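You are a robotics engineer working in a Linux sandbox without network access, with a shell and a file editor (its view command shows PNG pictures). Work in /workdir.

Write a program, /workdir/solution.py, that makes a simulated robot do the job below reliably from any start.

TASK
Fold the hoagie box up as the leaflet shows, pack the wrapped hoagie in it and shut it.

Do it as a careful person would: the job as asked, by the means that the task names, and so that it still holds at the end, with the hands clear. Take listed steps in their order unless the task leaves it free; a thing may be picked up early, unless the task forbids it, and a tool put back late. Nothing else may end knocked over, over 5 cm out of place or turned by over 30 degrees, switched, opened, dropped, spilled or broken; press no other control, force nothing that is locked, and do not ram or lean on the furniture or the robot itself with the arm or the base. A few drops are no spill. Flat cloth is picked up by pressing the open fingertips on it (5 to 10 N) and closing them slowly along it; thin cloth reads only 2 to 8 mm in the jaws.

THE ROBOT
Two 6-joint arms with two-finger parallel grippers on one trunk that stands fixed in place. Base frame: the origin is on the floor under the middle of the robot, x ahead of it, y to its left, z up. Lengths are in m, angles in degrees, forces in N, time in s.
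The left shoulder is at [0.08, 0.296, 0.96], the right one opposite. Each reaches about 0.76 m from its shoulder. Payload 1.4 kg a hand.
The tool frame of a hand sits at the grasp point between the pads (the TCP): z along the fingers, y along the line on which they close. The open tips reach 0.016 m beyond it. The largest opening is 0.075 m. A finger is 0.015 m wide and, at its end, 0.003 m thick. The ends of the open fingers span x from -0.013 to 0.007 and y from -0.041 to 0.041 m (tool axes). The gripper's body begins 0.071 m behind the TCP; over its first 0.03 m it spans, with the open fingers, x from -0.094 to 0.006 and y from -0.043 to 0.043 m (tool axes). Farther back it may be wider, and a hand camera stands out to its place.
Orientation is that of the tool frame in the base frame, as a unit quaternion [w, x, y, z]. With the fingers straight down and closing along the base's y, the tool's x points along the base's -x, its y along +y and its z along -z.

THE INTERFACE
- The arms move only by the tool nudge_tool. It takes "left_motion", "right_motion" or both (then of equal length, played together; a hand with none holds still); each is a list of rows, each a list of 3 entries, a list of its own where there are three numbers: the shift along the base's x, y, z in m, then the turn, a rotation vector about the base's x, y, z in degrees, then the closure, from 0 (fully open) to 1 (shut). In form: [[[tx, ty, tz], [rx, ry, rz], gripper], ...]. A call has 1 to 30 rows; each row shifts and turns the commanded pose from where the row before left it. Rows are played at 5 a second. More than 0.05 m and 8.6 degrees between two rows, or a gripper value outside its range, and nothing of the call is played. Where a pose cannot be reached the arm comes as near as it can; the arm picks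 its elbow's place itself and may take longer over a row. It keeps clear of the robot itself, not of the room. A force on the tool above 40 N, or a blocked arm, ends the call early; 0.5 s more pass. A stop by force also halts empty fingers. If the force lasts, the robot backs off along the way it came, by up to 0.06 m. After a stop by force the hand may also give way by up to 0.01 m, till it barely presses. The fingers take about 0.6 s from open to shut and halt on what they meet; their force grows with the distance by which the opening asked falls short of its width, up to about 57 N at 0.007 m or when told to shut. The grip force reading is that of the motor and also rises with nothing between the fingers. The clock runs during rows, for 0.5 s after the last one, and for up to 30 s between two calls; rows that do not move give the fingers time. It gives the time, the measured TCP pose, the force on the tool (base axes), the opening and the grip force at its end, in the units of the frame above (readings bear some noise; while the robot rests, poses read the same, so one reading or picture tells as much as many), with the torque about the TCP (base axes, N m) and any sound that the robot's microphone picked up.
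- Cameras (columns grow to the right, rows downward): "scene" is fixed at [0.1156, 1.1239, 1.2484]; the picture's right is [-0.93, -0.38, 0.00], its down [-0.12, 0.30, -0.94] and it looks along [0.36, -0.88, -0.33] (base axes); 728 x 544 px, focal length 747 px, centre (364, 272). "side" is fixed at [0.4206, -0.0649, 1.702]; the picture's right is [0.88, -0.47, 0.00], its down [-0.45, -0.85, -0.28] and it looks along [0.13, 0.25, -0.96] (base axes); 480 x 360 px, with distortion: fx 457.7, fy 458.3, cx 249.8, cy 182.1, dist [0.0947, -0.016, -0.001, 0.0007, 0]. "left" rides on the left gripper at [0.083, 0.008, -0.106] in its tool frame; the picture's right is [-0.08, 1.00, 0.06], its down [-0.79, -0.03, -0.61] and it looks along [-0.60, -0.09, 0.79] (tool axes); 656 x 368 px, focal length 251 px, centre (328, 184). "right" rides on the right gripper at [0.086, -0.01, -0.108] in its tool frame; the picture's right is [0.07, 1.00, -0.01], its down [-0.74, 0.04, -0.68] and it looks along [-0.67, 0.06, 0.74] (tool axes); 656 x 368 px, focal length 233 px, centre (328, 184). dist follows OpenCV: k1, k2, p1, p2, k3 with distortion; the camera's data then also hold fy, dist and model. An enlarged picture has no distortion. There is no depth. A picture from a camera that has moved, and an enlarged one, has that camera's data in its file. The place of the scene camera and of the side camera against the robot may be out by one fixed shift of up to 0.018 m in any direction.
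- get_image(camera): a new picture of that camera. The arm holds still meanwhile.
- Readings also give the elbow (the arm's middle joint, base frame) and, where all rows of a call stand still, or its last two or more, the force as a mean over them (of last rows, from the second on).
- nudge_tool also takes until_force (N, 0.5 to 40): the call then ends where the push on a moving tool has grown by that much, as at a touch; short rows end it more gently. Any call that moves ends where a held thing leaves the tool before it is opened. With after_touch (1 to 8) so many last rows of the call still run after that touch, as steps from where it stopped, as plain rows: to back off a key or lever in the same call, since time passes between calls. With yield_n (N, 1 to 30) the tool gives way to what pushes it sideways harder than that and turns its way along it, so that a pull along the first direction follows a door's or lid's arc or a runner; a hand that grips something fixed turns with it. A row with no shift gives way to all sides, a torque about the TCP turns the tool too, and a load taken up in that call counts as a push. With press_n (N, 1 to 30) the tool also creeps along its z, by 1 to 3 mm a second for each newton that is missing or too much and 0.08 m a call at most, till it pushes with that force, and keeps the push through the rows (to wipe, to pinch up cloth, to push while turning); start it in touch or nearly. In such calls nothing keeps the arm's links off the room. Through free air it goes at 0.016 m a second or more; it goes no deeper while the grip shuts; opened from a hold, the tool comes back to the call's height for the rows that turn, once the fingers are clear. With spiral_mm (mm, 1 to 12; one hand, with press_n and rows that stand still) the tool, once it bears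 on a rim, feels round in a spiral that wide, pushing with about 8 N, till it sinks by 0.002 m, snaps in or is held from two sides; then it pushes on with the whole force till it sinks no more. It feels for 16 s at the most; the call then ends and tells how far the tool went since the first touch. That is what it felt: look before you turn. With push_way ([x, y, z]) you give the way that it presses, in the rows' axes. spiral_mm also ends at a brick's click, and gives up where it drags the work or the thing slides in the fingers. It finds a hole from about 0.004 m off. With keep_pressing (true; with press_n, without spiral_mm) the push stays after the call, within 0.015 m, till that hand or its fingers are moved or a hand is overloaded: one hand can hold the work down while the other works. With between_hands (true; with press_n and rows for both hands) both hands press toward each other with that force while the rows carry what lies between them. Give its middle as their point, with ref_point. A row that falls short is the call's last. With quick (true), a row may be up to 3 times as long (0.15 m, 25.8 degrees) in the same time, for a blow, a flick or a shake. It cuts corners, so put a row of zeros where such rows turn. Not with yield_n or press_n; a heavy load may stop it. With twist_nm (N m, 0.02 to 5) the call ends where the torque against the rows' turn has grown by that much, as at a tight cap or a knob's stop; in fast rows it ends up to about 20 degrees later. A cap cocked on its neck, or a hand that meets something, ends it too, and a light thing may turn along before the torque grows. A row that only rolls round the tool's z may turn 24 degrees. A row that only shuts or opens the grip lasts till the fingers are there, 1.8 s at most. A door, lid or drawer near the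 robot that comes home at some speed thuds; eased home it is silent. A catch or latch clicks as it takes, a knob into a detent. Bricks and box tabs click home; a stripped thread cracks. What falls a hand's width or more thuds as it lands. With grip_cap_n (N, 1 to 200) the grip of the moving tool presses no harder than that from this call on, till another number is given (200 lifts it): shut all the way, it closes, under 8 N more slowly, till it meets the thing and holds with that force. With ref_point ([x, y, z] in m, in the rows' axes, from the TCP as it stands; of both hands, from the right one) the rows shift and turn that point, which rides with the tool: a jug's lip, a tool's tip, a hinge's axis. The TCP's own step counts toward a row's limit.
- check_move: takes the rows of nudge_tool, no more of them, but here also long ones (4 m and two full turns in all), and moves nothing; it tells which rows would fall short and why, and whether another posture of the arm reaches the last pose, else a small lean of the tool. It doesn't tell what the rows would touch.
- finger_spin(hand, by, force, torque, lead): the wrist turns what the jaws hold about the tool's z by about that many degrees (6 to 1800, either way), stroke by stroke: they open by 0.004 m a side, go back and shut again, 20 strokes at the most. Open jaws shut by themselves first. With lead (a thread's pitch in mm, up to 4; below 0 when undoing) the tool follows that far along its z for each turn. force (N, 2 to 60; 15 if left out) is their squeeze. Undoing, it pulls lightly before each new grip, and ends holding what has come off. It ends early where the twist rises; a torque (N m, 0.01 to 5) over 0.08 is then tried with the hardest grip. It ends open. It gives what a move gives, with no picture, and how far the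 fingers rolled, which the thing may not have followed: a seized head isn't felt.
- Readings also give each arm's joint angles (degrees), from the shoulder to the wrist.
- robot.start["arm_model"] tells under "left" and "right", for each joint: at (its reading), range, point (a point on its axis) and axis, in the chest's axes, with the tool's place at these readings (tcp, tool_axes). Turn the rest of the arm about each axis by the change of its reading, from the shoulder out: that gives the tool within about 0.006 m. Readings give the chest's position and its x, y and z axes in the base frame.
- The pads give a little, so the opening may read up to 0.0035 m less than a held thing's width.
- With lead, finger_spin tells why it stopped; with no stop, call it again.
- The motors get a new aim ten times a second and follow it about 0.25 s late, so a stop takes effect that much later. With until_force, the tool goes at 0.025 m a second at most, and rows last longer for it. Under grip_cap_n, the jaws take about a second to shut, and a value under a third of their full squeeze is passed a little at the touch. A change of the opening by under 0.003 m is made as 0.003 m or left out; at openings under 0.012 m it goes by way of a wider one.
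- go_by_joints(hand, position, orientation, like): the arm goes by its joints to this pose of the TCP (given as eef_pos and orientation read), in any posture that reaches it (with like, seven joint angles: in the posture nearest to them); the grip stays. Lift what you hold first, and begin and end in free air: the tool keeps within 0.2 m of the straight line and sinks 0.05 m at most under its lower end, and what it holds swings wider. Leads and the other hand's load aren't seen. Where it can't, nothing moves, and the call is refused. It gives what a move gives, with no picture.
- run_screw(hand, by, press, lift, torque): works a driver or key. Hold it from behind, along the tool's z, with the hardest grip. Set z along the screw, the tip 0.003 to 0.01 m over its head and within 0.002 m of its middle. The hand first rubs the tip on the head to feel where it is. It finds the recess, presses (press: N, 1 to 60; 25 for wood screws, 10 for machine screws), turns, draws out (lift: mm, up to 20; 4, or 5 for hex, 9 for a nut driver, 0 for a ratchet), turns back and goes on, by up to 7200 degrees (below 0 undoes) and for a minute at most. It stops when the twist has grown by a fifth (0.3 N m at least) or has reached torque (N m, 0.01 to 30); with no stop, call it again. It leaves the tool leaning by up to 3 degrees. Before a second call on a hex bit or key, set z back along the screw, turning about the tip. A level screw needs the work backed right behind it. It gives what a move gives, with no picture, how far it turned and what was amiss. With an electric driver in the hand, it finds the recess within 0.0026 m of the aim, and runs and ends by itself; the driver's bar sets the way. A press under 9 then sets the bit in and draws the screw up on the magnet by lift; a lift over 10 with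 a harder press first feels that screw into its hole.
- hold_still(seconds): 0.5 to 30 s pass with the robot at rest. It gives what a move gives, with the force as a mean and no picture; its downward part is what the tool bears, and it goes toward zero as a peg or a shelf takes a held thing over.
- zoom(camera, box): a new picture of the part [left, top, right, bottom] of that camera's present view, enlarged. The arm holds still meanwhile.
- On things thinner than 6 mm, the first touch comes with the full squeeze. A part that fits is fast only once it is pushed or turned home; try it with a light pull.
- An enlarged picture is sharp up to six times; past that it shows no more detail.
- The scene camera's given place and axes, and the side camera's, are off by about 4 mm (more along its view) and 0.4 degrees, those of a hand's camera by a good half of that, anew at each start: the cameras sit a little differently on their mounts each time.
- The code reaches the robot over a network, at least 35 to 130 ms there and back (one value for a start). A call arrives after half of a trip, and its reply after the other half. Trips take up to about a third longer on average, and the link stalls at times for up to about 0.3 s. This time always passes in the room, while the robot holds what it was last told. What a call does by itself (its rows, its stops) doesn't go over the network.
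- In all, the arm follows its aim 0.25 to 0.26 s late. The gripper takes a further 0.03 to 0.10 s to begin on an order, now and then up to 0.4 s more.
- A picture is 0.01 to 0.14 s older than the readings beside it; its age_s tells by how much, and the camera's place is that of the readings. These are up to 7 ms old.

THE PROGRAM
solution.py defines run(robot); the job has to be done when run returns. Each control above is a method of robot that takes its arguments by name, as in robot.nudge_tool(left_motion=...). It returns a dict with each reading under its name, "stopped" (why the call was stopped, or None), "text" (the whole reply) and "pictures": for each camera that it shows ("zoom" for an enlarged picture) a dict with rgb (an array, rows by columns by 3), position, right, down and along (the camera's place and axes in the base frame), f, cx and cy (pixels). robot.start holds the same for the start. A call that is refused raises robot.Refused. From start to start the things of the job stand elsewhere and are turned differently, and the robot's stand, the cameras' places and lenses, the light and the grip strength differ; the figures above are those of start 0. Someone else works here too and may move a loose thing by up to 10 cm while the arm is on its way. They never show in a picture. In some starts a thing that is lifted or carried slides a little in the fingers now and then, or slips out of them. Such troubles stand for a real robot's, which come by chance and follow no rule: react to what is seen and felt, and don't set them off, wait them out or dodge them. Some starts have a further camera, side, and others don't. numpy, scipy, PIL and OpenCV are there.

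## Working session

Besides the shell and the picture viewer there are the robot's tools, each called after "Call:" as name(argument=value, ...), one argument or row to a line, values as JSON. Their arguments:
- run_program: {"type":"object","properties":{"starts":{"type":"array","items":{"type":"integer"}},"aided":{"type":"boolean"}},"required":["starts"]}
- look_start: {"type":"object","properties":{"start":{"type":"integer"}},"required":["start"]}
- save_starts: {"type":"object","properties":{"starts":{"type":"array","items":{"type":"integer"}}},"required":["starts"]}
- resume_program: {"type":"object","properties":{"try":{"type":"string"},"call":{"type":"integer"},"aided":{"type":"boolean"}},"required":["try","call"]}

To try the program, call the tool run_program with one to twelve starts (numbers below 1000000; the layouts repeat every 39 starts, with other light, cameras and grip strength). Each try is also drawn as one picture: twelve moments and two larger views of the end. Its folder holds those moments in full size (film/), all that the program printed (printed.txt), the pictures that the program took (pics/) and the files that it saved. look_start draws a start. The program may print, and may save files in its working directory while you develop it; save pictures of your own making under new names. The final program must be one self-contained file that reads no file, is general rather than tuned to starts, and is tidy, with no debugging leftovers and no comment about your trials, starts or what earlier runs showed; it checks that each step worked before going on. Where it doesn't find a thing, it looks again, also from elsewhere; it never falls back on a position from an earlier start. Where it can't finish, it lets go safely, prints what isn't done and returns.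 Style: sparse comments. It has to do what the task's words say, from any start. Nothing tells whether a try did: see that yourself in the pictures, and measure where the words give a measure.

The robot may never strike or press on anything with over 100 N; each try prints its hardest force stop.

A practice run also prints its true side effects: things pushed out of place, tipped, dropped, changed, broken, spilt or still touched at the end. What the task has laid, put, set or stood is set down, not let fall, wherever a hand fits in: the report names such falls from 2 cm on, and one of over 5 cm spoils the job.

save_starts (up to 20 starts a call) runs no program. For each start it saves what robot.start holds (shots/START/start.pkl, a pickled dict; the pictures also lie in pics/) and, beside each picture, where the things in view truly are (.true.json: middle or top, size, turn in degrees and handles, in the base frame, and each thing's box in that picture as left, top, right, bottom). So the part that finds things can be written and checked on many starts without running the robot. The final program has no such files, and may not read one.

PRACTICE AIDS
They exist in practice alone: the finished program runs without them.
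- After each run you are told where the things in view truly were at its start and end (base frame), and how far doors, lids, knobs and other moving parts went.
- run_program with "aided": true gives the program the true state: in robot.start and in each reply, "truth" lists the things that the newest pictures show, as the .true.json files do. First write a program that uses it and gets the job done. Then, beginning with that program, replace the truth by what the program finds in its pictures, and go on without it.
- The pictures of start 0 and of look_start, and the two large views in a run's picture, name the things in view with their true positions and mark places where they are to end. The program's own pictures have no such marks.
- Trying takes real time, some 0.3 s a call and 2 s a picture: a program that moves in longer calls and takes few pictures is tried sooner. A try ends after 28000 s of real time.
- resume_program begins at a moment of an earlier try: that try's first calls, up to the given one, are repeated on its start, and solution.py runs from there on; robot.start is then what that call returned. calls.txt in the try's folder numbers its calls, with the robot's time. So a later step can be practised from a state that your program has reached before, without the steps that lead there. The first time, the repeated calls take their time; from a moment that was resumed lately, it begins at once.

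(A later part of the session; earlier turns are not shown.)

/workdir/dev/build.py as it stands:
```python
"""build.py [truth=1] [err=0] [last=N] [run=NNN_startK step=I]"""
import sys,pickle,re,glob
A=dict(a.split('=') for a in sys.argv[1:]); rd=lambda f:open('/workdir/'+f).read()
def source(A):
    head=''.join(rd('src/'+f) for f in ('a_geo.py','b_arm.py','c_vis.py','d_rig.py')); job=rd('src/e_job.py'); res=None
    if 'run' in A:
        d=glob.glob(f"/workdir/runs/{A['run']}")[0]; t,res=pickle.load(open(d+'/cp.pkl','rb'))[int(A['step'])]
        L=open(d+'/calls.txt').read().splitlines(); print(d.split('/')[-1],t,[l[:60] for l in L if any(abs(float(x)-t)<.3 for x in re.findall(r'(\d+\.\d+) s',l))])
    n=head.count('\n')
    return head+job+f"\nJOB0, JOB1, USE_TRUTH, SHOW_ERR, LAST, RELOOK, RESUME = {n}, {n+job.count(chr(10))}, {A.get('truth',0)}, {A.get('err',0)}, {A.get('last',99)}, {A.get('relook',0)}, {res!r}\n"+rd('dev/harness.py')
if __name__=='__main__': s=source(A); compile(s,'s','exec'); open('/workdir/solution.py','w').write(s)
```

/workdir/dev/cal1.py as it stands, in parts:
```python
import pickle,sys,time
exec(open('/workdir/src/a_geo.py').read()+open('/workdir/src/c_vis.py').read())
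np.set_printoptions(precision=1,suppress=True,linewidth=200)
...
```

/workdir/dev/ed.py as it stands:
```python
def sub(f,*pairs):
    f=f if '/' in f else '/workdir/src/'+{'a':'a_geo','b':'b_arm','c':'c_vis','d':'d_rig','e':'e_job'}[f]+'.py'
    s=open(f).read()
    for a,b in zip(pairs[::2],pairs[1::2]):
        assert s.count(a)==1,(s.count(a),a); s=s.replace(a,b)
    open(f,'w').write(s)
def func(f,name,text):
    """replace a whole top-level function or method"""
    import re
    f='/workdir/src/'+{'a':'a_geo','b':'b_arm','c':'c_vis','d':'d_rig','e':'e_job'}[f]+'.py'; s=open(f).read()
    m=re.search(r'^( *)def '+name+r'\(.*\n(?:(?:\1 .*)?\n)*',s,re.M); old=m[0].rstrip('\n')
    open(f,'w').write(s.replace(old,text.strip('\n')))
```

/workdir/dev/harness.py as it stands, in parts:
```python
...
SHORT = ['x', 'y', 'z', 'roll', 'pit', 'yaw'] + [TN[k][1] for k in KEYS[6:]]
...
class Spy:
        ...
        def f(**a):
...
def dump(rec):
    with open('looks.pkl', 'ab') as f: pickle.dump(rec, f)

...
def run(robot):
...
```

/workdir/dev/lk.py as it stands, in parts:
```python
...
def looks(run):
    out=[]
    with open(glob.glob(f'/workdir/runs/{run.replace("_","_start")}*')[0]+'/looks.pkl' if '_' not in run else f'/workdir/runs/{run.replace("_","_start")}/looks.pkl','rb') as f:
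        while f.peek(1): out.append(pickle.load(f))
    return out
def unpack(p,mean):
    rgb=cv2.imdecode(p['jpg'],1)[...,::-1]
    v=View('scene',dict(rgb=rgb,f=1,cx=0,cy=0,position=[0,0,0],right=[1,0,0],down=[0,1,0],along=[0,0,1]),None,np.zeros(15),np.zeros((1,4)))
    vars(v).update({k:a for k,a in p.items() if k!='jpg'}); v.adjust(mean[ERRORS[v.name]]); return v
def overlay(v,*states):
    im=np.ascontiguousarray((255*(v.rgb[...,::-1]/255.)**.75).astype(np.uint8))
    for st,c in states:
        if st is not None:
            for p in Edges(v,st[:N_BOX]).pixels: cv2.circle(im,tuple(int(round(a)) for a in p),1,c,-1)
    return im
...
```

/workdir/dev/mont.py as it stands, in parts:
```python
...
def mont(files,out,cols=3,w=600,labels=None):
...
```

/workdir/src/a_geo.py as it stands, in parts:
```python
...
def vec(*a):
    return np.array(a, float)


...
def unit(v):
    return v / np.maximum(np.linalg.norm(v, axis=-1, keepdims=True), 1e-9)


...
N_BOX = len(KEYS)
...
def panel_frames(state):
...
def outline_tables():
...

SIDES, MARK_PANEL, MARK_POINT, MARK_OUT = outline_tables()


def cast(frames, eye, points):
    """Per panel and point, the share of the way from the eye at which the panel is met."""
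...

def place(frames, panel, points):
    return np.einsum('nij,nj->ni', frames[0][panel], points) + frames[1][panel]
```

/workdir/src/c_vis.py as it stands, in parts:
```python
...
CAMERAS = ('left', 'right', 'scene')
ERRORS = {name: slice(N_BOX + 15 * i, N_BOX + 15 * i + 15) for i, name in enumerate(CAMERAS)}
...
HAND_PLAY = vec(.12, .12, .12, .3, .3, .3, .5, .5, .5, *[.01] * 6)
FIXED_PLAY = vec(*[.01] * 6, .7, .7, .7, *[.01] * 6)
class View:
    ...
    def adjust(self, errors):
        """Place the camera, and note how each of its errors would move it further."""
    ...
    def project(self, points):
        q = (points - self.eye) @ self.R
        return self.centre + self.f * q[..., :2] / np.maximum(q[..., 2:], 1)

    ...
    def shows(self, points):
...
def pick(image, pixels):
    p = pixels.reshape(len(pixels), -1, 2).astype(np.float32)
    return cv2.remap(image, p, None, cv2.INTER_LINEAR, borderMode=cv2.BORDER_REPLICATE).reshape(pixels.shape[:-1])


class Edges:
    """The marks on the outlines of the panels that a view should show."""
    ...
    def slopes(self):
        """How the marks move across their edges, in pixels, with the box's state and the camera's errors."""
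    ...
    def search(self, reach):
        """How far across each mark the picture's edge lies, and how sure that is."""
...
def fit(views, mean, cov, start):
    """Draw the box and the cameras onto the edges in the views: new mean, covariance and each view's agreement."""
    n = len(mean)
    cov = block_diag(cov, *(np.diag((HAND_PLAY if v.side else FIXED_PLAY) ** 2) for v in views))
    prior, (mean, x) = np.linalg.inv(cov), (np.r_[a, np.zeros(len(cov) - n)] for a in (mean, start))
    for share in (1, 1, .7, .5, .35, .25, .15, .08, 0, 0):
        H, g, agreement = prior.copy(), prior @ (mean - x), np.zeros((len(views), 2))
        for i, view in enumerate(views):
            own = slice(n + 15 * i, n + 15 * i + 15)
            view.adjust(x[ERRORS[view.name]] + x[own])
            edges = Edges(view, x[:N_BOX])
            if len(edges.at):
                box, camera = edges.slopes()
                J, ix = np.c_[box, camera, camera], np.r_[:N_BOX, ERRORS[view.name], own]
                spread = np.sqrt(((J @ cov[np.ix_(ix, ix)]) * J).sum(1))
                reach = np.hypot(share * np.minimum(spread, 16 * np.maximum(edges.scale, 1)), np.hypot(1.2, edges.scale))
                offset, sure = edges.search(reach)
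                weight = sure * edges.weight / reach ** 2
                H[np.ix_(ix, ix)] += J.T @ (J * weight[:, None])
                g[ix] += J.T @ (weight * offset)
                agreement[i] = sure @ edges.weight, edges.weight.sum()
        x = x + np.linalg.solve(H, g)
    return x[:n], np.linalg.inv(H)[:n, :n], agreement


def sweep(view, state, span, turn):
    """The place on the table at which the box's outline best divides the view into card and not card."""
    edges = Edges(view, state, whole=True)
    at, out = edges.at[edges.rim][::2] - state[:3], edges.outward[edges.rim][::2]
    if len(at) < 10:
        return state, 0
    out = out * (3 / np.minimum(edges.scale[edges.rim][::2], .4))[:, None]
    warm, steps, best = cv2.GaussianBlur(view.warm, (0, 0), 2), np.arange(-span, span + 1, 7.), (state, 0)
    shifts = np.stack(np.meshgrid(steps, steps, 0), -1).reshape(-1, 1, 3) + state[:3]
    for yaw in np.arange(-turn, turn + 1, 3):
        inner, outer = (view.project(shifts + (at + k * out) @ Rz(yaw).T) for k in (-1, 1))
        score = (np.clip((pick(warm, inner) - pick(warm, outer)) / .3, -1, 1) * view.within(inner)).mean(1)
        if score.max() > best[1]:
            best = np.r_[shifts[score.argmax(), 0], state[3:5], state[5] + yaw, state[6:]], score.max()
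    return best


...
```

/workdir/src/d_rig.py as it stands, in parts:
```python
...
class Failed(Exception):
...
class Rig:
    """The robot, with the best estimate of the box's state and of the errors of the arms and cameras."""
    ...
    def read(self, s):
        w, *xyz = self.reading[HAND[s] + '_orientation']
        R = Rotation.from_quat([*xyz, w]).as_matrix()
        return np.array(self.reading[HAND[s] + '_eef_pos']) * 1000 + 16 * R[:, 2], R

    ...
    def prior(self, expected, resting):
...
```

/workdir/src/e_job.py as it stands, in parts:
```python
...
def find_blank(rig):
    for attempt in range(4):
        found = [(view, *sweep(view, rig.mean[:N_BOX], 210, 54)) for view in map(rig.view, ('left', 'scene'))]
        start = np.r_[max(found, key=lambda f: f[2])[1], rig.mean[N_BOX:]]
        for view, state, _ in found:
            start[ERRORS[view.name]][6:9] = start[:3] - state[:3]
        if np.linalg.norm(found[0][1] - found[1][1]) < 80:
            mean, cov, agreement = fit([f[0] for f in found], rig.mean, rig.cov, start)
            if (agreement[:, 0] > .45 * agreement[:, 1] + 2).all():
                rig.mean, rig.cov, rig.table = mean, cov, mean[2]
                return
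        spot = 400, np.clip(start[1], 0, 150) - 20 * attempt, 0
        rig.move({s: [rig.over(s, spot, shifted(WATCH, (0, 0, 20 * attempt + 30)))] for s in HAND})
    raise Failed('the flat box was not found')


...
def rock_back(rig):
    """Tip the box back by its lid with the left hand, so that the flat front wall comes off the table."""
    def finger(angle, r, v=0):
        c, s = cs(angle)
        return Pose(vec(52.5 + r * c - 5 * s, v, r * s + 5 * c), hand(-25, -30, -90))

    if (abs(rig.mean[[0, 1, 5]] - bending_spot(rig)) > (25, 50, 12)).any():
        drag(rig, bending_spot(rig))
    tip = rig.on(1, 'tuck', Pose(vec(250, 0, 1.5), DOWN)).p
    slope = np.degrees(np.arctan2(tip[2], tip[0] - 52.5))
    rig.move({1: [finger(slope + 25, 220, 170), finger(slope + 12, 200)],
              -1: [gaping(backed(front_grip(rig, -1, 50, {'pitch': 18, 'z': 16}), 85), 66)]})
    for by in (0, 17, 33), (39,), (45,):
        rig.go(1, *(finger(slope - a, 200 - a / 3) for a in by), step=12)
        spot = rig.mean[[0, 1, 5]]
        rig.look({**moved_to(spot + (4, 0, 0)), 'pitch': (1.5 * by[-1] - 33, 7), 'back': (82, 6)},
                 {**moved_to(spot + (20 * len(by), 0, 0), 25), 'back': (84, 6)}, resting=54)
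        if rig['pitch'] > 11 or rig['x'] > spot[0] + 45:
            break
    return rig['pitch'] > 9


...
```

```bash
cd /workdir && sed -n '/^\[2\]/,/^\[4\]/p' runs/088_start4/log.txt | cut -c1-150; cat > dev/ve.py <<'E'
"""ve.py RUN..: margin between the expected and the unchanged outcome, on the pictures after (+ is right) and before (- is right)"""
import sys; A=sys.argv[1:]; sys.argv=sys.argv[:1]; sys.path.insert(0,'/workdir/dev')
import os; os.environ['OMP_NUM_THREADS']=os.environ['OPENBLAS_NUM_THREADS']='1'
from lk import *
import time, collections, multiprocessing as mp
cv2.setNumThreads(1)
def one(run):
    out=[]; prev=None
    for i,r in enumerate(looks(run)[:57 if run=='088_2' else 999]):
        if r['kind']!='box' or r['truth'] is None: continue
        V=[unpack(p,r['mean']) for p in r['views']]; m,c=r['mean'],r['cov']
        a=fit(V,m,c,m); ratio=a[2][:,0].sum()/a[2][:,1].sum(); o=[ratio,a[2][:,1].sum()]
        if abs(m-r['before'])[3:N_BOX].max()>10 and prev:
            sc=lambda f:f[2].sum(0)@(1,-.5); b=r['before']
            o+=[sc(a)-sc(fit(V,b,c,b)), sc(fit(prev,m,c,m))-sc(fit(prev,b,c,b))]
        out.append((r['where'],o)); prev=V
    return out
t0=time.time(); G=collections.defaultdict(list)
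for o in mp.Pool(2).map(one,A):
    for w,v in o: G[w].append(v)
for w in sorted(G,key=lambda w:int(w.split(':')[1])):
    g=G[w]; h=np.array([v[2:] for v in g if len(v)>2])
    print(w,'ratio %.2f-%.2f n>=%.0f'%(min(v[0] for v in g),max(v[0] for v in g),min(v[1] for v in g)), f'after {np.sort(h[:,0])[:4]} before {np.sort(h[:,1])[::-1][:4]}' if len(h) else '')
print(time.time()-t0)
E
python dev/ve.py 088_2 088_4 088_8 088_15 088_29 088_38
```

```text
[2] picking up the blank
  #14 76s drag:175 x=399 y=89 yaw=20 ERR x-44 y-17 yaw-13
  #15 84s take_blank:215  ERR x-38 y-16 z+13 pit-13 yaw-11
  #16 91s take_blank:215  ERR y+6 z+10 pit-10
  #17 94s take_blank:215  ERR y+6 z+10 pit-10
  #18 97s take_blank:225 x=402
  #20 110s drag:175 x=374 y=67 yaw=11
  #22 122s drag:175 x=363 y=62 yaw=8
  #25 143s take_blank:215 x=355 z=20 pit=-17 F=-3
[3] bending the back wall
  #26 156s start_back_wall:256 x=414 z=4 pit=-2 yaw=-0 F=1 B=4 L=5 lw=50
  #27 172s start_back_wall:265 z=0 B=18 L=-1 lw=28 ERR T-4
[4] folding the back wall
survey:39 ratio 0.62-0.79 n>=271 
drag:163 ratio 0.58-0.78 n>=412 
drag:175 ratio 0.07-0.73 n>=411 after [-77 0 169 173] before [-236 -237 -239 -243]
take_blank:203 ratio 0.65-0.78 n>=409 
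take_blank:215 ratio 0.14-0.51 n>=160 after [-64 -64 -11 -9] before [12 0 0 -64]
take_blank:225 ratio 0.63-0.63 n>=275 
start_back_wall:256 ratio 0.45-0.61 n>=308 after [29 61 111 120] before [-20 -20 -56 -77]
start_back_wall:265 ratio 0.41-0.55 n>=337 after [-1 0 1 1] before [3 -5 -34 -45]
fold_back_wall:279 ratio 0.39-0.50 n>=492 after [-2 29 43 50] before [-78 -83 -87 -90]
fold_back_wall:289 ratio 0.55-0.63 n>=526 after [7 64 84 88] before [-28 -47 -60 -81]
rock_back:324 ratio 0.55-0.64 n>=559 after [167 180 181 216] before [-26 -81 -82 -114]
take_front:361 ratio 0.58-0.71 n>=655 after [1 42 48 48] before [-1 -3 -4 -4]
take_front:370 ratio 0.63-0.70 n>=718 
take_front:373 ratio 0.58-0.69 n>=669 
leave_front:381 ratio 0.50-0.71 n>=912 after [-1 1 2 2] before [0 -1 -1 -3]
fold_ear:412 ratio 0.58-0.69 n>=616 after [0 0 6 8] before [-14 -15 -16 -16]
flatten_wing:436 ratio 0.62-0.72 n>=648 after [-0 0 0 2] before [8 1 0 -0]
start_side_wall:463 ratio 0.52-0.63 n>=502 
start_side_wall:476 ratio 0.59-0.67 n>=600 after [137 145 153 157] before [-104 -115 -116 -119]
right_back_wall:489 ratio 0.51-0.67 n>=727 
lock_side_wall:529 ratio 0.52-0.68 n>=516 after [-1 8 13 14] before [-46 -53 -58 -64]
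lock_side_wall:539 ratio 0.57-0.73 n>=703 
fold_back_ear:562 ratio 0.57-0.69 n>=621 after [-5 -5 -4 2] before [2 1 1 1]
fold_back_ear:568 ratio 0.60-0.69 n>=637 after [-41 -5 -3 -2] before [6 5 -0 -0]
carry_in:584 ratio 0.64-0.70 n>=646 
pack:600 ratio 0.66-0.70 n>=1019 
fold_wing:643 ratio 0.57-0.69 n>=827 after [17 19 19 23] before [-13 -22 -26 -30]
fold_wings:662 ratio 0.65-0.75 n>=1174 after [34 37 38 46] before [-11 -15 -16 -33]
fold_tuck:684 ratio 0.62-0.72 n>=805 after [11 21 21 24] before [-2 -2 -2 -6]
draw_lid:715 ratio 0.66-0.76 n>=558 after [184 224 266 273] before [-170 -172 -186 -221]
tuck_in:732 ratio 0.58-0.75 n>=537 after [0 4 6 16] before [1 1 -2 -9]
tuck_in:736 ratio 0.59-0.68 n>=433 after [58 109 124 140] before [-35 -96 -115 -148]
press_lid:752 ratio 0.65-0.74 n>=1008 after [1 26 58 124] before [-24 -35 -43 -57]
70.65236282348633
```

```bash
cd /workdir && python dev/lk.py 088_38 70 088_29 78 cams=012 w=520 o=e; grep -h -E "#(70|69) " runs/088_start38/log.txt; python - <<'E'
import sys; sys.argv=sys.argv[:1]; sys.path.insert(0,'/workdir/dev')
from lk import *
r=looks('088_38')[70]; print(r['truth'],r['est'],r['mean'][:22],sep='\n')
V=[unpack(p,r['mean']) for p in r['views']]
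for m,c in r['priors']:
    f=fit(V,m,c,m); print(f[0][:10],f[2].ravel(),f[2].sum(0)@(1,-.5),f[2].sum(0)@(1,-.35))
E
```

```text
  #69 648s tuck_in:736 L=73 T=112 ERR L-5
  #70 672s press_lid:752 x=400 L=92 T=89 ERR L-9
[400 -6 744 0 -0 5 89 91 92 89 90 90 95 90 81 98 90 90 96 90 80 99]
[400 -7 744 -0 -1 5 89 94 83 91 89 90 94 89 79 98 88 90 95 92 80 99]
[403 -5 744 0 0 3 90 91 90 89 90 90 95 90 81 98 90 90 96 90 80 99]
[400 -7 744 -0 -1 5 89 94 83 91] [298 410 253 427 151 246] 159.72618517603246 322.23509330356296
[401 -9 744 -0 0 5 88 91 84 99] [275 386 243 400 136 230] 145.10634458282777 297.5830622864216
[400 -7 744 0 -0 5 88 93 49 33] [210 411 197 423 104 246] -28.71193508089243 133.29408252117804
```

View /workdir/view/m.png

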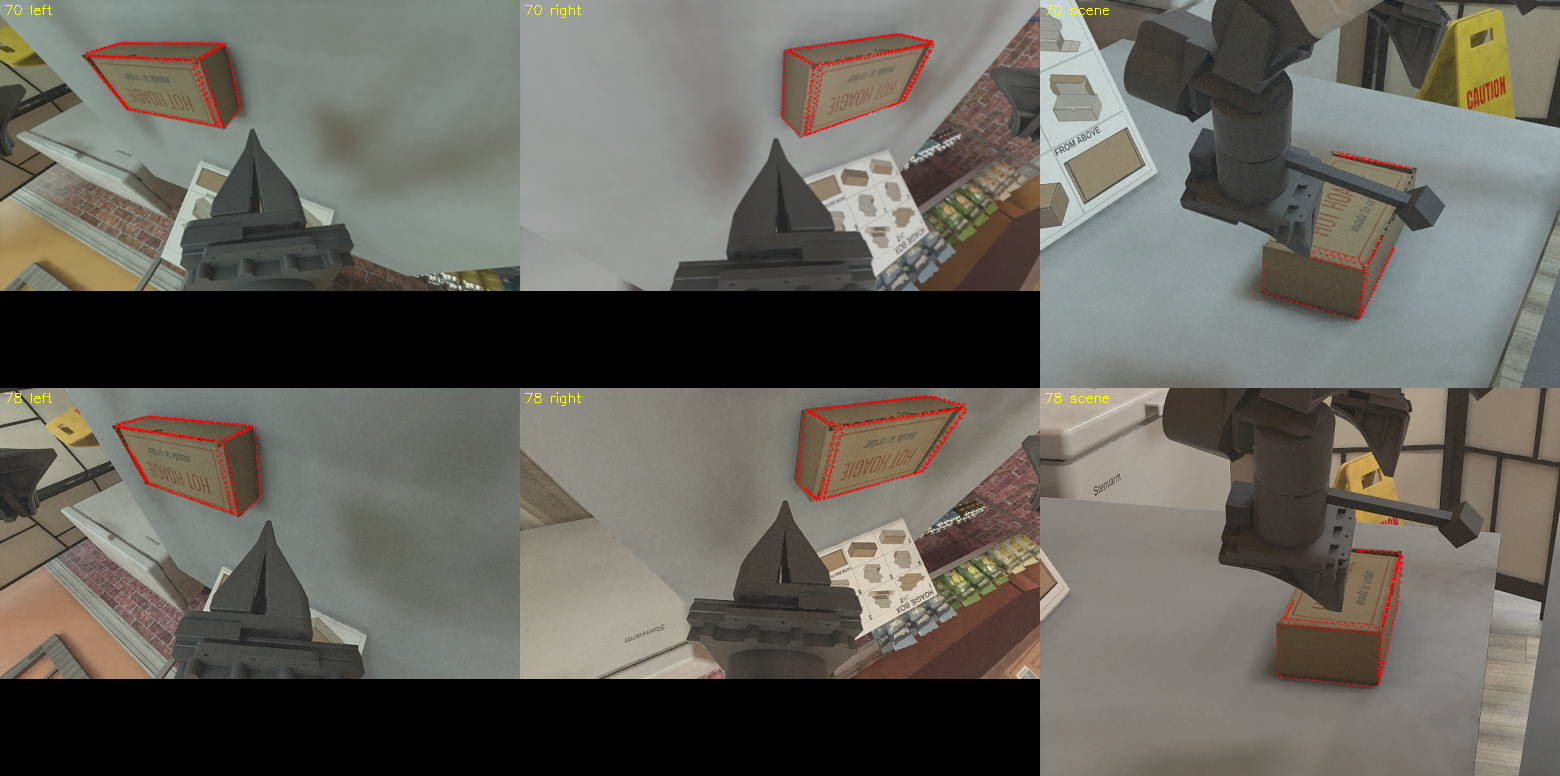

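```bash
cd /workdir && python - <<'E'
import sys,re; sys.path.insert(0,'dev')
from ed import *
func('d','settle','''
    def settle(self, priors):
        """Take the outcome that fits best. The step may also have done less or nothing, or the box may have moved."""
        def best():
            found, spread, agreement = max(fits, key=lambda f: f[2].sum(0) @ (1, -.4))
            return found, spread, agreement[:, 0].sum() / (agreement[:, 1].sum() + 10)

        hoped, cov = priors[0]
        if (abs(hoped - self.mean) > 1.5 * np.sqrt(np.diag(cov)) + 3).any():
            priors = priors + [((hoped + self.mean) / 2, cov), (self.mean, cov)]
        fits = [fit(self.views, mean, spread, mean) for mean, spread in priors]
        for view, (mean, spread) in product(self.views[::-1], priors):
            if best()[2] < .38:
                mean = np.r_[sweep(view, mean[:N_BOX], 210, 36)[0], mean[N_BOX:]]
                fits.append(fit(self.views, mean, spread, mean))
        found, cov, agreement = best()
        if agreement < .25:
            raise Failed('the box was lost from sight')
        if self.flat:
            self.mean, self.cov, self.table = found, cov, found[2]
        else:
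            self.mean[:N_BOX] = found[:N_BOX]
''')
E
cat > dev/ve.py <<'E'
"""ve.py RUN.. : errors of the present tracker on recorded looks"""
import sys; A=sys.argv[1:]; sys.argv=sys.argv[:1]; sys.path.insert(0,'/workdir/dev')
import os; os.environ['OMP_NUM_THREADS']=os.environ['OPENBLAS_NUM_THREADS']='1'
from lk import *
import lk, time, collections, multiprocessing as mp
cv2.setNumThreads(1); K=float(os.environ.get('K',1.5)); F=[]; _fit=lk.fit
def spy(*a): F.append(_fit(*a)); return F[-1]
lk.fit=spy
def one(run):
    run,*only=run.split(':'); out=[]
    for i,r in enumerate(looks(run)):
        if r['kind']!='box' or r['truth'] is None or only and str(i) not in only: continue
        rig=Rig.__new__(Rig); rig.views=[unpack(p,r['mean']) for p in r['views']]; rig.mean=r['before'].copy(); rig.flat=r['flat']; rig.table=r['table']; F.clear()
        try: rig.settle(r.get('priors') or [(r['mean'],r['cov'])]); o=''
        except Failed: o='LOST '
        e=rig.mean[:N_BOX]-r['truth']; e[r.get('unknown',[])]=0; ag=max(F,key=lambda f:f[2].sum(0)@(1,-.4))[2].sum(0)
        o+=' '.join(f'{n}{t:.0f}{v:+.0f}' for n,v,t,lim in zip(SHORT,e,r['truth'],[2.5,2.5,2.5,1.5,2,1.5]+[4]*4+[7]*12) if abs(v)>lim*K)
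        if o or len(F)>5: out.append(f"{run}#{i} {r['where'].split(':')[0]} {ag[0]/ag[1]:.2f}/{len(F)} {o}")
    return out
A=[d.split('/')[-2].replace('_start','_') for a in A if '_' not in a for d in sorted(glob.glob(f'/workdir/runs/{a}*/looks.pkl'))]+[a for a in A if '_' in a]
t0=time.time()
for o in mp.Pool(2).imap(one,A): print(*o,sep='\n',end='\n'*bool(o))
print(int(time.time()-t0),'s')
E
K=2 python dev/ve.py 07 08
```

```text
071_10#26 take_front 0.71/3 rbe-28-15
072_10#28 fold_ear 0.73/3 lbe80-93
072_10#30 leave_front 0.67/3 lbe-11+92
072_10#34 fold_ear 0.51/3 B119-25
072_10#35 fold_ear 0.63/3 rbe80-88
072_10#36 start_side_wall 0.58/3 z748-5 B94+31
072_10#38 roll_side_wall 0.64/3 ro90-30 rt75-73 ri104-83
072_29#19 take_blank 0.49/3 z743+7
075_10#15 start_side_wall 0.62/3 z748-6
075_10#18 roll_side_wall 0.53/1 lo15+21 li125-51
076_10#18 roll_side_wall 0.58/3 lo90-53 lt74-72 li106-106
077_10#9 roll_side_wall 0.64/3 rt46-18 ri61+15
077_10#10 roll_side_wall 0.65/1 rt5+20 ri71-19
077_10#11 roll_side_wall 0.28/12 x407+10 z763-33 roll-14+13 pit-6+6 yaw-6+4 ro78-40 rt-26+34 ri141-67
077_10#12 roll_side_wall 0.58/4 rt6+44 ri82-19
077_10#13 roll_side_wall 0.30/12 x412+11 y-31+6 z762-30 roll-15+14 yaw-1+6 ri15+65
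078_10#0 start_side_wall 0.61/3 z752-7
078_10#9 fold_wing 0.68/3 rw71-17
078_10#14 shut 0.75/3 L91-8
079_21#17 take_blank 0.26/12 x237-197 y61-44 z757-10 pit-24+11 yaw6+21
079_21#23 take_front 0.43/3 z762-7
079_21#44 lock_side_wall 0.63/4 lo90-19
079_21#62 shut 0.59/3 y5-8 F90-9 L78-9 T66+36
079_21#63 shut 0.56/3 T44+43
079_35#22 take_front 0.39/3 x474-8 yaw-15+4
079_35#24 take_front 0.59/5 z748-6
079_8#24 take_front 0.60/5 z750-6
080_21#0 shut 0.61/3 T62+22
080_21#1 shut 0.39/3 x434-16 B91-11 T52+55
080_21#2 shut 0.58/3 T37+50
082_21#0  0.43/2 L54-58
082_21#1 open_lid 0.63/3 T35-17
082_21#2 fold_tuck 0.47/2 L24+18 T30+41
082_21#3 fold_tuck 0.63/1 T35-11
082_21#4 fold_tuck 0.37/4 z744-11 pit12-6 L28+26 T31+25
082_21#7 open_lid 0.50/4 L41-47
082_21#8 fold_tuck 0.24/4 LOST z745-12 pit13-13 L26+15
082_21#9 fold_tuck 0.55/3 L44-9 T36-25
082_21#10 fold_tuck 0.38/4 z742-9 pit11-6 L26+26 T31+38
082_21#11 squeeze_tuck 0.46/4 L69-24 T36+31
082_21#12 shut 0.53/4 L52+14
082_21#13 open_lid 0.63/3 T35-38
082_21#14 fold_tuck 0.49/1 L23+11 T30+10
082_21#15 fold_tuck 0.47/1 L40-25
082_21#16 fold_tuck 0.47/1 L22+14
083_21#2 tuck_in 0.64/3 T46+10
083_21#4 tuck_in 0.63/3 T46+14
084_21#1 tuck_in 0.65/2 T138-20
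084_21#2 tuck_in 0.62/4 T142-22
084_21#3 tuck_in 0.39/3 x359+7 yaw11-4 F90+11 T84+10
084_21#6 tuck_in 0.68/4 T128-12
084_21#7 tuck_in 0.08/12 LOST y-193+177 yaw-81+93 L1+53 T86+42
085_21#2 tuck_in 0.70/4 T119-11
085_21#3 press_lid 0.67/5 L92-8
086_35#0 rock_back 0.61/4 z754-7
086_35#27 start_side_wall 0.66/3 z730+8
086_35#37 fold_tuck 0.39/3 x477-22 T26+9
088_15#24 rock_back 0.55/4 z771-9
088_15#30 fold_back_ear 0.67/3 L-15+9
088_2#19 take_blank 0.36/12 
088_2#24 rock_back 0.60/4 z765-7
088_2#45 lock_side_wall 0.68/4 lo90-23 lt76-36 li103-47
088_2#65 fold_wing 0.61/3 lw69-24
088_2#66 fold_wing 0.48/3 lw69+100
088_2#69 draw_lid 0.60/5 T69-26
088_2#71 draw_lid 0.59/5 T69-30
088_2#76 tuck_in 0.40/5 L5+17 T143-21
088_2#77 tuck_in 0.37/16 pit-13+10 T164-50
088_2#78 tuck_in 0.15/12 LOST x284+27 y-46+214 z766-25 roll3-4 pit3-16 yaw-59+59 L-9+29 T78+87
088_29#22 rock_back 0.64/4 z765-7
088_29#72 fold_wing 0.69/3 rw70-17
088_29#77 tuck_in 0.68/4 T126-11
088_38#17 take_blank 0.21/12 LOST x254+7 z766-21 pit-20+20
088_38#18 start_back_wall 0.45/3 T-0+8
088_38#22 rock_back 0.55/4 z767-7
088_38#42 right_back_wall 0.51/1 lo21+18
088_38#70 press_lid 0.65/5 L92-8
088_4#25 take_blank 0.36/12 
088_4#30 rock_back 0.57/4 z767-8
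088_4#58 lock_side_wall 0.60/4 ro90-46 rt80-77 ri99-90
088_8#24 rock_back 0.59/4 z754-7
088_8#29 fold_ear 0.65/3 L-14+8
088_8#30 fold_back_ear 0.66/3 L-14+8
088_8#31 leave_front 0.50/3 x405-5
218 s
```

```bash
cd /workdir && cat > /tmp/a.py <<'E'
import sys; sys.argv=sys.argv[:1]; sys.path.insert(0,'/workdir/dev')
from lk import *
ims=[]
for run,n in (('088_4',58),('088_38',17),('072_10',28),('080_21',2)):
    r=looks(run)[n]
    for p in r['views']:
        v=unpack(p,r['mean']); E=Edges(v,r['truth']); px=v.project(E.at-8*E.outward)
        w0,r0=np.median(pick(v.warm,px)),np.median(pick(v.red,px)); w,rd=(cv2.GaussianBlur(a,(0,0),2) for a in (v.warm,v.red))
        im=overlay(v,(r['truth'],(0,255,0))); im[(abs(w-w0)<.2)&(abs(rd-r0-.4*(w-w0))<.05),2]=230; im[w<w0-.25,0]=220; ims.append(im[:,:][:int(im.shape[1]*.75)])
mont(ims,'/workdir/view/m.png',3,430,['']*12)
E
python /tmp/a.py
```

```text
(no output)
```

View /workdir/view/m.png

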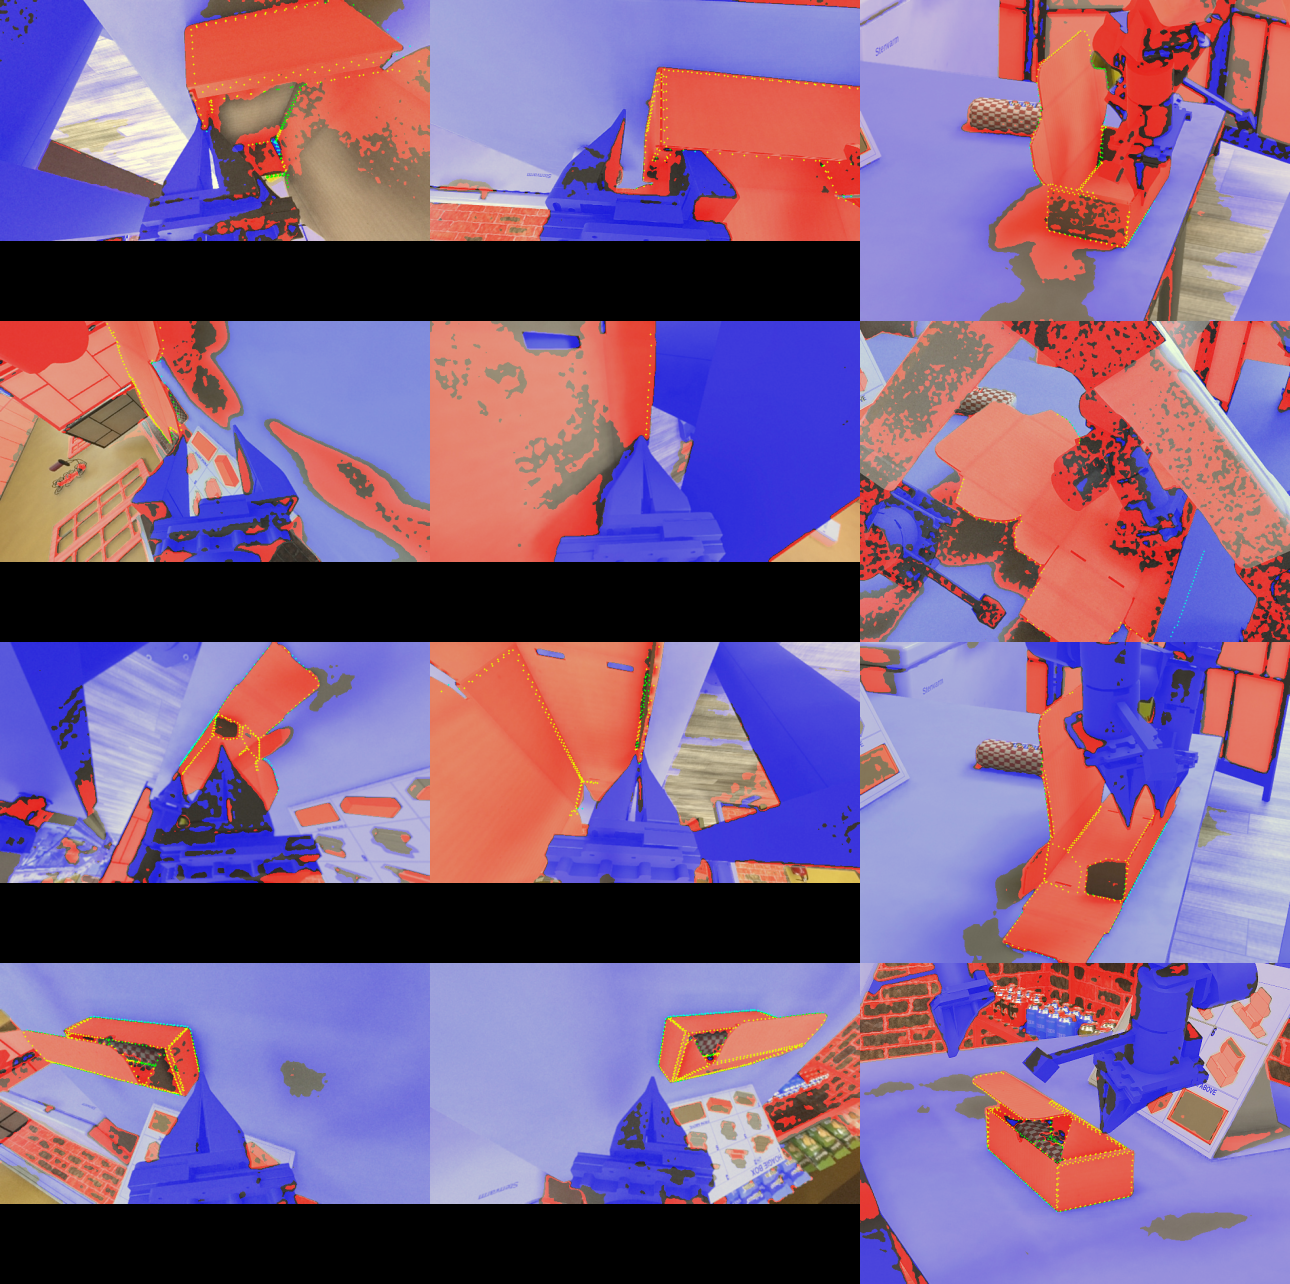

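```bash
cd /workdir && python - <<'E'
import sys,re; sys.path.insert(0,'dev')
from ed import *
sub('a',"SIDES, MARK_PANEL, MARK_POINT, MARK_OUT = outline_tables()\n","""SIDES, MARK_PANEL, MARK_POINT, MARK_OUT = outline_tables()
GRID = np.array(list(product(range(-108, 270, 10), range(-240, 241, 10), [1.])))
DOT_PANEL, DOT = np.nonzero((SIDES @ GRID.T).max(1) < -3)
""","np.inf)\n\n\n\ndef place","np.inf)\n\n\ndef place")
E
cat > /tmp/a.py <<'E'
import sys; sys.argv=sys.argv[:1]; sys.path.insert(0,'/workdir/dev')
from lk import *
for run in ('088_4','088_38','088_29','088_2','088_15','088_8','072_10','079_21','086_35'):
    G={n:[] for n in CAMERAS}
    for r in looks(run)[8::3]:
        if r['kind']!='box' or r['truth'] is None: continue
        P=place(panel_frames(r['truth']),DOT_PANEL,GRID[DOT])
        for p in r['views']:
            v=unpack(p,r['mean']); ok=v.shows(P)
            if ok.sum()<30: continue
            w=pick(v.warm,v.project(P[ok])); g=np.percentile(v.warm[::4,::4],15)
            G[v.name].append((g,np.median(w),np.median(w)-g,(w<g+.2).mean(),np.percentile(v.warm[::4,::4],40)-g))
    print(run,*[n[0]+str(100*np.percentile(np.array(G[n])[:,k],q)).replace(' ',',') for k,q in ((1,(5,95)),(2,(0,50)),(3,(50,100))) for n in G])
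E
python /tmp/a.py
```

```text
088_4 l[50,58] r[38,42] s[49,56] l[29,32] r[20,34] s[30,34] l[1,5] r[0,54] s[0,1]
088_38 l[27,36] r[28,33] s[22,35] l[29,32] r[20,30] s[32,36] l[1,7] r[1,50] s[1,12]
088_29 l[31,47] r[47,51] s[45,54] l[27,35] r[29,38] s[33,40] l[1,4] r[1,17] s[0,6]
088_2 l[45,67] r[38,42] s[43,60] l[27,34] r[22,36] s[39,43] l[1,7] r[1,27] s[0,6]
088_15 l[37,51] r[37,45] s[38,47] l[25,36] r[26,38] s[32,36] l[1,30] r[1,12] s[0,12]
088_8 l[49,68] r[40,46] s[31,41] l[26,36] r[28,39] s[36,42] l[1,14] r[1,9] s[0,7]
072_10 l[41,46] r[55,61] s[43,48] l[34,36] r[36,43] s[40,43] l[1,3] r[0,3] s[0,0]
079_21 l[31,37] r[34,36] s[40,43] l[26,32] r[21,33] s[29,31] l[1,8] r[1,47] s[0,14]
086_35 l[34,50] r[50,57] s[42,63] l[26,35] r[34,41] s[42,47] l[1,11] r[1,8] s[0,9]
```

```bash
cd /workdir && python - <<'E'
import sys,re; sys.path.insert(0,'dev')
from ed import *
sub('c',"def sweep(view",'''def missing_card(view, state):
    """How many square centimetres of the box the view should show, and on how many of them it shows no card."""
    frames = panel_frames(state)
    dots = place(frames, DOT_PANEL, GRID[DOT])
    area = abs((unit(dots - view.eye) * frames[0][DOT_PANEL, :, 2]).sum(1)) * view.shows(dots)
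    grey = pick(view.warm, view.project(dots)) < np.percentile(view.warm[::4, ::4], 8) + .18
    return area @ grey, area.sum()


def sweep(view''',"np.zeros((len(views), 2))","np.zeros((len(views), 4))",
"""                agreement[i] = sure @ edges.weight, edges.weight.sum()
        x = x + np.linalg.solve(H, g)
""","""                agreement[i, :2] = sure @ edges.weight, edges.weight.sum()
        x = x + np.linalg.solve(H, g)
    agreement[:, 2:] = [missing_card(view, x[:N_BOX]) for view in views]
""")
E
cat > dev/vc.py <<'E'
"""vc.py RUN.. : cache of all hypotheses' scores"""
import sys; A=sys.argv[1:]; sys.argv=sys.argv[:1]; sys.path.insert(0,'/workdir/dev')
import os; os.environ['OMP_NUM_THREADS']=os.environ['OPENBLAS_NUM_THREADS']='1'
from lk import *
import time, multiprocessing as mp
cv2.setNumThreads(1)
def one(run):
    out=[]; prev=None
    for i,r in enumerate(looks(run)):
        if r['kind']!='box' or r['truth'] is None: continue
        V=[unpack(p,r['mean']) for p in r['views']]; P=list(r.get('priors') or [(r['mean'],r['cov'])]); m,c=P[0]; b=r['before']
        big=(abs(m-b)>1.5*np.sqrt(np.diag(c))+3).any()
        if big: P+=[((m+b)/2,c),(b,c)]
        for tag,W,t in [('',V,r['truth'])]+([('-',*prev)] if big and prev else []):
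            F=[fit(W,m,c,m) for m,c in P]; E=np.array([f[0][:N_BOX]-t for f in F]); E[:,r.get('unknown',[])]=0
            out.append((f"{run}#{i}{tag}",r['where'].split(':')[0],np.array([f[2] for f in F]),E,t))
        prev=V,r['truth']
    return out
A=[d.split('/')[-2].replace('_start','_') for a in A for d in sorted(glob.glob(f'/workdir/runs/{a}*/looks.pkl'))]
pickle.dump(sum(mp.Pool(2).map(one,A,1),[]),open('/tmp/vc.pkl','wb'))
E
time python dev/vc.py 07 080 081 083 084 085 086 087 088
cat > /tmp/b.py <<'E'
import pickle,numpy as np,itertools
C=pickle.load(open('/tmp/vc.pkl','rb')); lim=np.array([2.5,2.5,4,1.5,2,1.5]+[4]*4+[7]*12); out=[]
for base,lam,bonus in itertools.product((.3,.4,.5,.6),(0,.25,.5,1,2),(0,5,10)):
    bad=[]
    for name,w,A,E,t in C:
        e=abs(E/lim).max(1); s=A.sum(1)@(1,-base,-lam,0); s[0]+=bonus; k=s.argmax()
        if e[k]>2 and e[k]>e.min()+1: bad.append(name)
    out.append((len(bad),sum('-' not in b for b in bad),base,lam,bonus,bad))
for o in sorted(out)[:8]: print(*o[:5])
print(len(C),sorted(out)[0][5])
G=[(abs(E[k]/lim).max(),A[k].sum(0),n) for n,w,A,E,t in C for k in range(len(E))]
for lo,hi in ((0,2),(2,5),(5,12),(12,999)):
    g=np.array([a for e,a,n in G if lo<=e<hi]); print(lo,len(g),'grey',np.percentile(g[:,2]/g[:,3],(10,50,90,99,100)).round(2),'edge',np.percentile(g[:,0]/g[:,1],(0,1,10,50,90)).round(2))
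E
python /tmp/b.py
```

```text
17 13 0.5 2 5
18 13 0.4 2 5
18 14 0.6 2 5
18 15 0.4 1 0
18 16 0.5 1 0
19 13 0.3 2 5
19 16 0.4 2 0
20 12 0.5 2 10
1329 ['072_10#28', '072_10#36', '072_10#38', '074_29#20-', '077_10#12', '079_21#62', '079_21#63', '079_35#18-', '079_35#23', '079_8#18-', '079_8#23', '080_21#1', '080_21#2', '084_21#7', '088_2#51-', '088_2#77', '088_2#78']
0 2186 grey [0.   0.   0.04 0.1  0.11] edge [0.15 0.4  0.53 0.65 0.71]
2 348 grey [0.   0.01 0.07 0.17 0.26] edge [0.15 0.19 0.34 0.58 0.66]
5 514 grey [0.   0.03 0.12 0.18 0.31] edge [0.06 0.13 0.31 0.54 0.63]
12 417 grey [0.   0.06 0.28 0.44 0.7 ] edge [0.01 0.02 0.07 0.45 0.63]
real	4m42.729s
user	8m43.804s
sys	0m0.379s
```

```bash
cd /workdir && cat > /tmp/b.py <<'E'
import pickle,numpy as np,itertools
np.set_printoptions(formatter={'float_kind': lambda x: '%.0f' % x}, linewidth=220)
N='x y z roll pit yaw F B L T lfe lbe lw lo lt li rfe rbe rw ro rt ri'.split()
C=pickle.load(open('/tmp/vc.pkl','rb')); lim=np.array([2.5,2.5,4,1.5,2,1.5]+[4]*4+[7]*12)
for name,w,A,E,t in C:
    if name in '072_10#28 072_10#36 072_10#38 074_29#20- 079_35#18- 079_35#23 079_8#23 088_2#51- 080_21#2'.split():
        print(name,w,*[f"| {a.sum(0)[:3]} {N[j]}{t[j]:.0f}{e[j]:+.0f}" for a,e in zip(A,E) for j in [abs(e/lim).argmax()]])
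import collections; G=collections.defaultdict(list)
for name,w,A,E,t in C:
    e=abs(E/lim).max(1); s=A.sum(1)@(1,-.5,-2,0); s[0]+=5; ok=e<2; bad=e>3
    if ok.any() and bad.any(): G[w+'-'*('-' in name)].append(s[ok].max()-s[bad].max())
print(*[f'{w}{np.sort(G[w])[:3]}' for w in sorted(G) if min(G[w])<15])
E
python /tmp/b.py
```

```text
072_10#28 fold_ear | [412 628 11] lbe80+19 | [464 640 5] lbe80-93 | [464 639 5] lbe80-93
072_10#36 start_side_wall | [293 534 3] B94+23 | [291 527 4] B94+28 | [296 513 6] B94+31
072_10#38 roll_side_wall | [360 584 3] rt75-40 | [364 574 4] ri104-83 | [357 607 3] ri104-107
074_29#20- take_blank | [94 204 55] pit-8+6 | [95 200 56] pit-8+3 | [95 200 57] F0+3
079_35#18- start_back_wall | [109 247 10] lw0+45 | [113 248 10] lw0+21 | [103 220 13] y62+2
079_35#23 take_front | [40 477 82] yaw-31+18 | [43 475 117] x525-26 | [49 477 226] x525-43
079_8#23 take_front | [68 546 62] x515-42 | [78 566 86] x515-38 | [59 531 169] x515-46
080_21#2 shut | [723 1247 70] T37+50 | [658 1195 76] T37+47 | [438 906 136] T37+15
088_2#51- start_side_wall | [340 817 9] z764-22 | [420 705 3] z764-11 | [388 652 4] y4-2
draw_lid-[5 31 50] fold_back_wall[6 8 20] fold_ear[4 4 5] fold_ear-[3 5 6] fold_tuck-[1 5 53] fold_wing[5 6 9] fold_wings-[8 12 16] shut-[9 10 19] start_back_wall[12 32 77] start_back_wall-[-3 15 28] take_blank[10 60 71] take_blank-[-4 7 161] tuck_in[13 18 33] tuck_in-[8 10 11]
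```

```bash
cd /workdir && python - <<'E'
import sys,re; sys.path.insert(0,'dev')
from ed import *
func('c','fit','''
def missing_card(view, state):
    """On how many of the box's square centimetres the view shows no card, and how many it should show."""
    frames = panel_frames(state)
    dots = place(frames, DOT_PANEL, GRID[DOT])
    area = abs((unit(dots - view.eye) * frames[0][DOT_PANEL, :, 2]).sum(1)) * view.shows(dots)
    grey = pick(view.warm, view.project(dots)) < np.percentile(view.warm[::4, ::4], 8) + .18
    return vec(area @ grey, area.sum())


Fit = namedtuple('Fit', 'mean cov merit edges_found card_missing')


def fit(views, mean, cov, start):
    """Draw the box and the cameras onto the edges in the views."""
    n = len(mean)
    cov = block_diag(cov, *(np.diag((HAND_PLAY if v.side else FIXED_PLAY) ** 2) for v in views))
    prior, (mean, x) = np.linalg.inv(cov), (np.r_[a, np.zeros(len(cov) - n)] for a in (mean, start))
    for share in (1, 1, .7, .5, .35, .25, .15, .08, 0, 0):
        H, g, found, sought = prior.copy(), prior @ (mean - x), 0, 20
        for i, view in enumerate(views):
            own = slice(n + 15 * i, n + 15 * i + 15)
            view.adjust(x[ERRORS[view.name]] + x[own])
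            edges = Edges(view, x[:N_BOX])
            if len(edges.at):
                box, camera = edges.slopes()
                J, ix = np.c_[box, camera, camera], np.r_[:N_BOX, ERRORS[view.name], own]
                spread = np.sqrt(((J @ cov[np.ix_(ix, ix)]) * J).sum(1))
                reach = np.hypot(share * np.minimum(spread, 16 * np.maximum(edges.scale, 1)), np.hypot(1.2, edges.scale))
                offset, sure = edges.search(reach)
                weight = sure * edges.weight / reach ** 2
                H[np.ix_(ix, ix)] += J.T @ (J * weight[:, None])
                g[ix] += J.T @ (weight * offset)
                found, sought = found + sure @ edges.weight, sought + edges.weight.sum()
        x = x + np.linalg.solve(H, g)
    grey, area = sum(missing_card(view, x[:N_BOX]) for view in views)
    return Fit(x[:n], np.linalg.inv(H)[:n, :n], found - sought / 2 - 2 * grey, found / sought, grey / (area + 1))
''')
s=open('src/c_vis.py').read(); a=s.rindex('def missing_card'); b=s.index('def sweep('); open('src/c_vis.py','w').write(s[:a]+s[b:])
func('d','settle','''
    def settle(self, priors):
        """Take the outcome that fits best. The step may also have done less or nothing, or the box may have moved."""
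        hoped, spread = priors[0]
        if (abs(hoped - self.mean) > 1.5 * np.sqrt(np.diag(spread)) + 3).any():
            priors = priors + [((hoped + self.mean) / 2, spread), (self.mean, spread)]
        fits = [fit(self.views, mean, cov, mean) for mean, cov in priors]
        best = max(fits, key=lambda f: f.merit + 5 * (f is fits[0]))
        for view, (mean, cov) in product(self.views[::-1], priors[:1] + priors[1:][-1:]):
            if best.edges_found < .38 or best.card_missing > .13:
                mean = np.r_[sweep(view, mean[:N_BOX], 210, 45)[0], mean[N_BOX:]]
                moved = fit(self.views, mean, cov, mean)
                if moved.edges_found > .38 and moved.merit > best.merit:
                    best = moved
        if best.edges_found < .12 or best.card_missing > .2:
            raise Failed('the box was lost from sight')
        if self.flat:
            self.mean, self.cov, self.table = best.mean, best.cov, best.mean[2]
        else:
            self.mean[:N_BOX] = best.mean[:N_BOX]
''')
sub('e',"""            mean, cov, agreement = fit([f[0] for f in found], rig.mean, rig.cov, start)
            if (agreement[:, 0] > .45 * agreement[:, 1] + 2).all():
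                rig.mean, rig.cov, rig.table = mean, cov, mean[2]""","""            best = fit([f[0] for f in found], rig.mean, rig.cov, start)
            if all(fit([f[0]], best.mean, best.cov, best.mean).edges_found > .36 for f in found):
                rig.mean, rig.cov, rig.table = best.mean, best.cov, best.mean[2]""","resting=54","resting=75")
sub('/workdir/dev/ve.py',"ag=max(F,key=lambda f:f[2].sum(0)@(1,-.4))[2].sum(0)","ag=min(F,key=lambda f:abs(f.mean-rig.mean)[:N_BOX].sum())","{ag[0]/ag[1]:.2f}/","{ag[3]:.2f}/{ag[4]:.2f}/")
E
K=2 python dev/ve.py 074 079 086 087 088 | grep -v rock_back
```

```text
074_29#17 take_blank 0.43/0.10/3 z743+7
074_29#18 take_blank 0.43/0.10/3 z743+7
074_29#19 take_blank 0.44/0.10/3 z743+7
074_29#21 take_blank 0.42/0.10/3 z743+7
074_29#22 take_blank 0.42/0.10/3 z743+7
074_29#23 take_blank 0.42/0.10/3 z743+7
079_21#17 take_blank 0.21/0.08/9 
079_21#19 start_back_wall 0.37/0.00/9 
079_21#23 take_front 0.42/0.00/3 z762-8
079_21#62 shut 0.57/0.00/3 y5-8 F90-9 L78-9 T66+36
079_21#63 shut 0.55/0.04/3 T44+43
079_35#24 take_front 0.56/0.01/5 z748-6
079_8#24 take_front 0.48/0.02/5 z750-6
086_35#37 fold_tuck 0.59/0.03/4 T26-15
088_2#19 take_blank 0.34/0.02/9 
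088_2#66 fold_wing 0.47/0.04/3 lw69+100
088_2#71 draw_lid 0.58/0.03/5 T69-30
088_2#76 tuck_in 0.53/0.01/6 T143-40
088_2#77 tuck_in 0.28/0.01/10 pit-13+10 L20+66 T164-92
088_2#78 tuck_in 0.14/0.43/9 LOST x284+27 y-46+214 z766-25 roll3-4 pit3-16 yaw-59+59 L-9+29 T78+87
088_29#17 take_blank 0.36/0.01/9 
088_29#77 tuck_in 0.66/0.02/4 T126-11
088_38#17 take_blank 0.19/0.07/9 
088_38#18 start_back_wall 0.43/0.02/3 T-0+8
088_38#20 fold_back_wall 0.37/0.00/9 
088_38#42 right_back_wall 0.50/0.01/1 lo21+18
088_38#70 press_lid 0.64/0.00/5 L92-8
088_4#25 take_blank 0.33/0.01/9 
088_8#29 fold_ear 0.63/0.01/3 L-14+8
088_8#31 leave_front 0.49/0.00/3 x405-5
201 s
```

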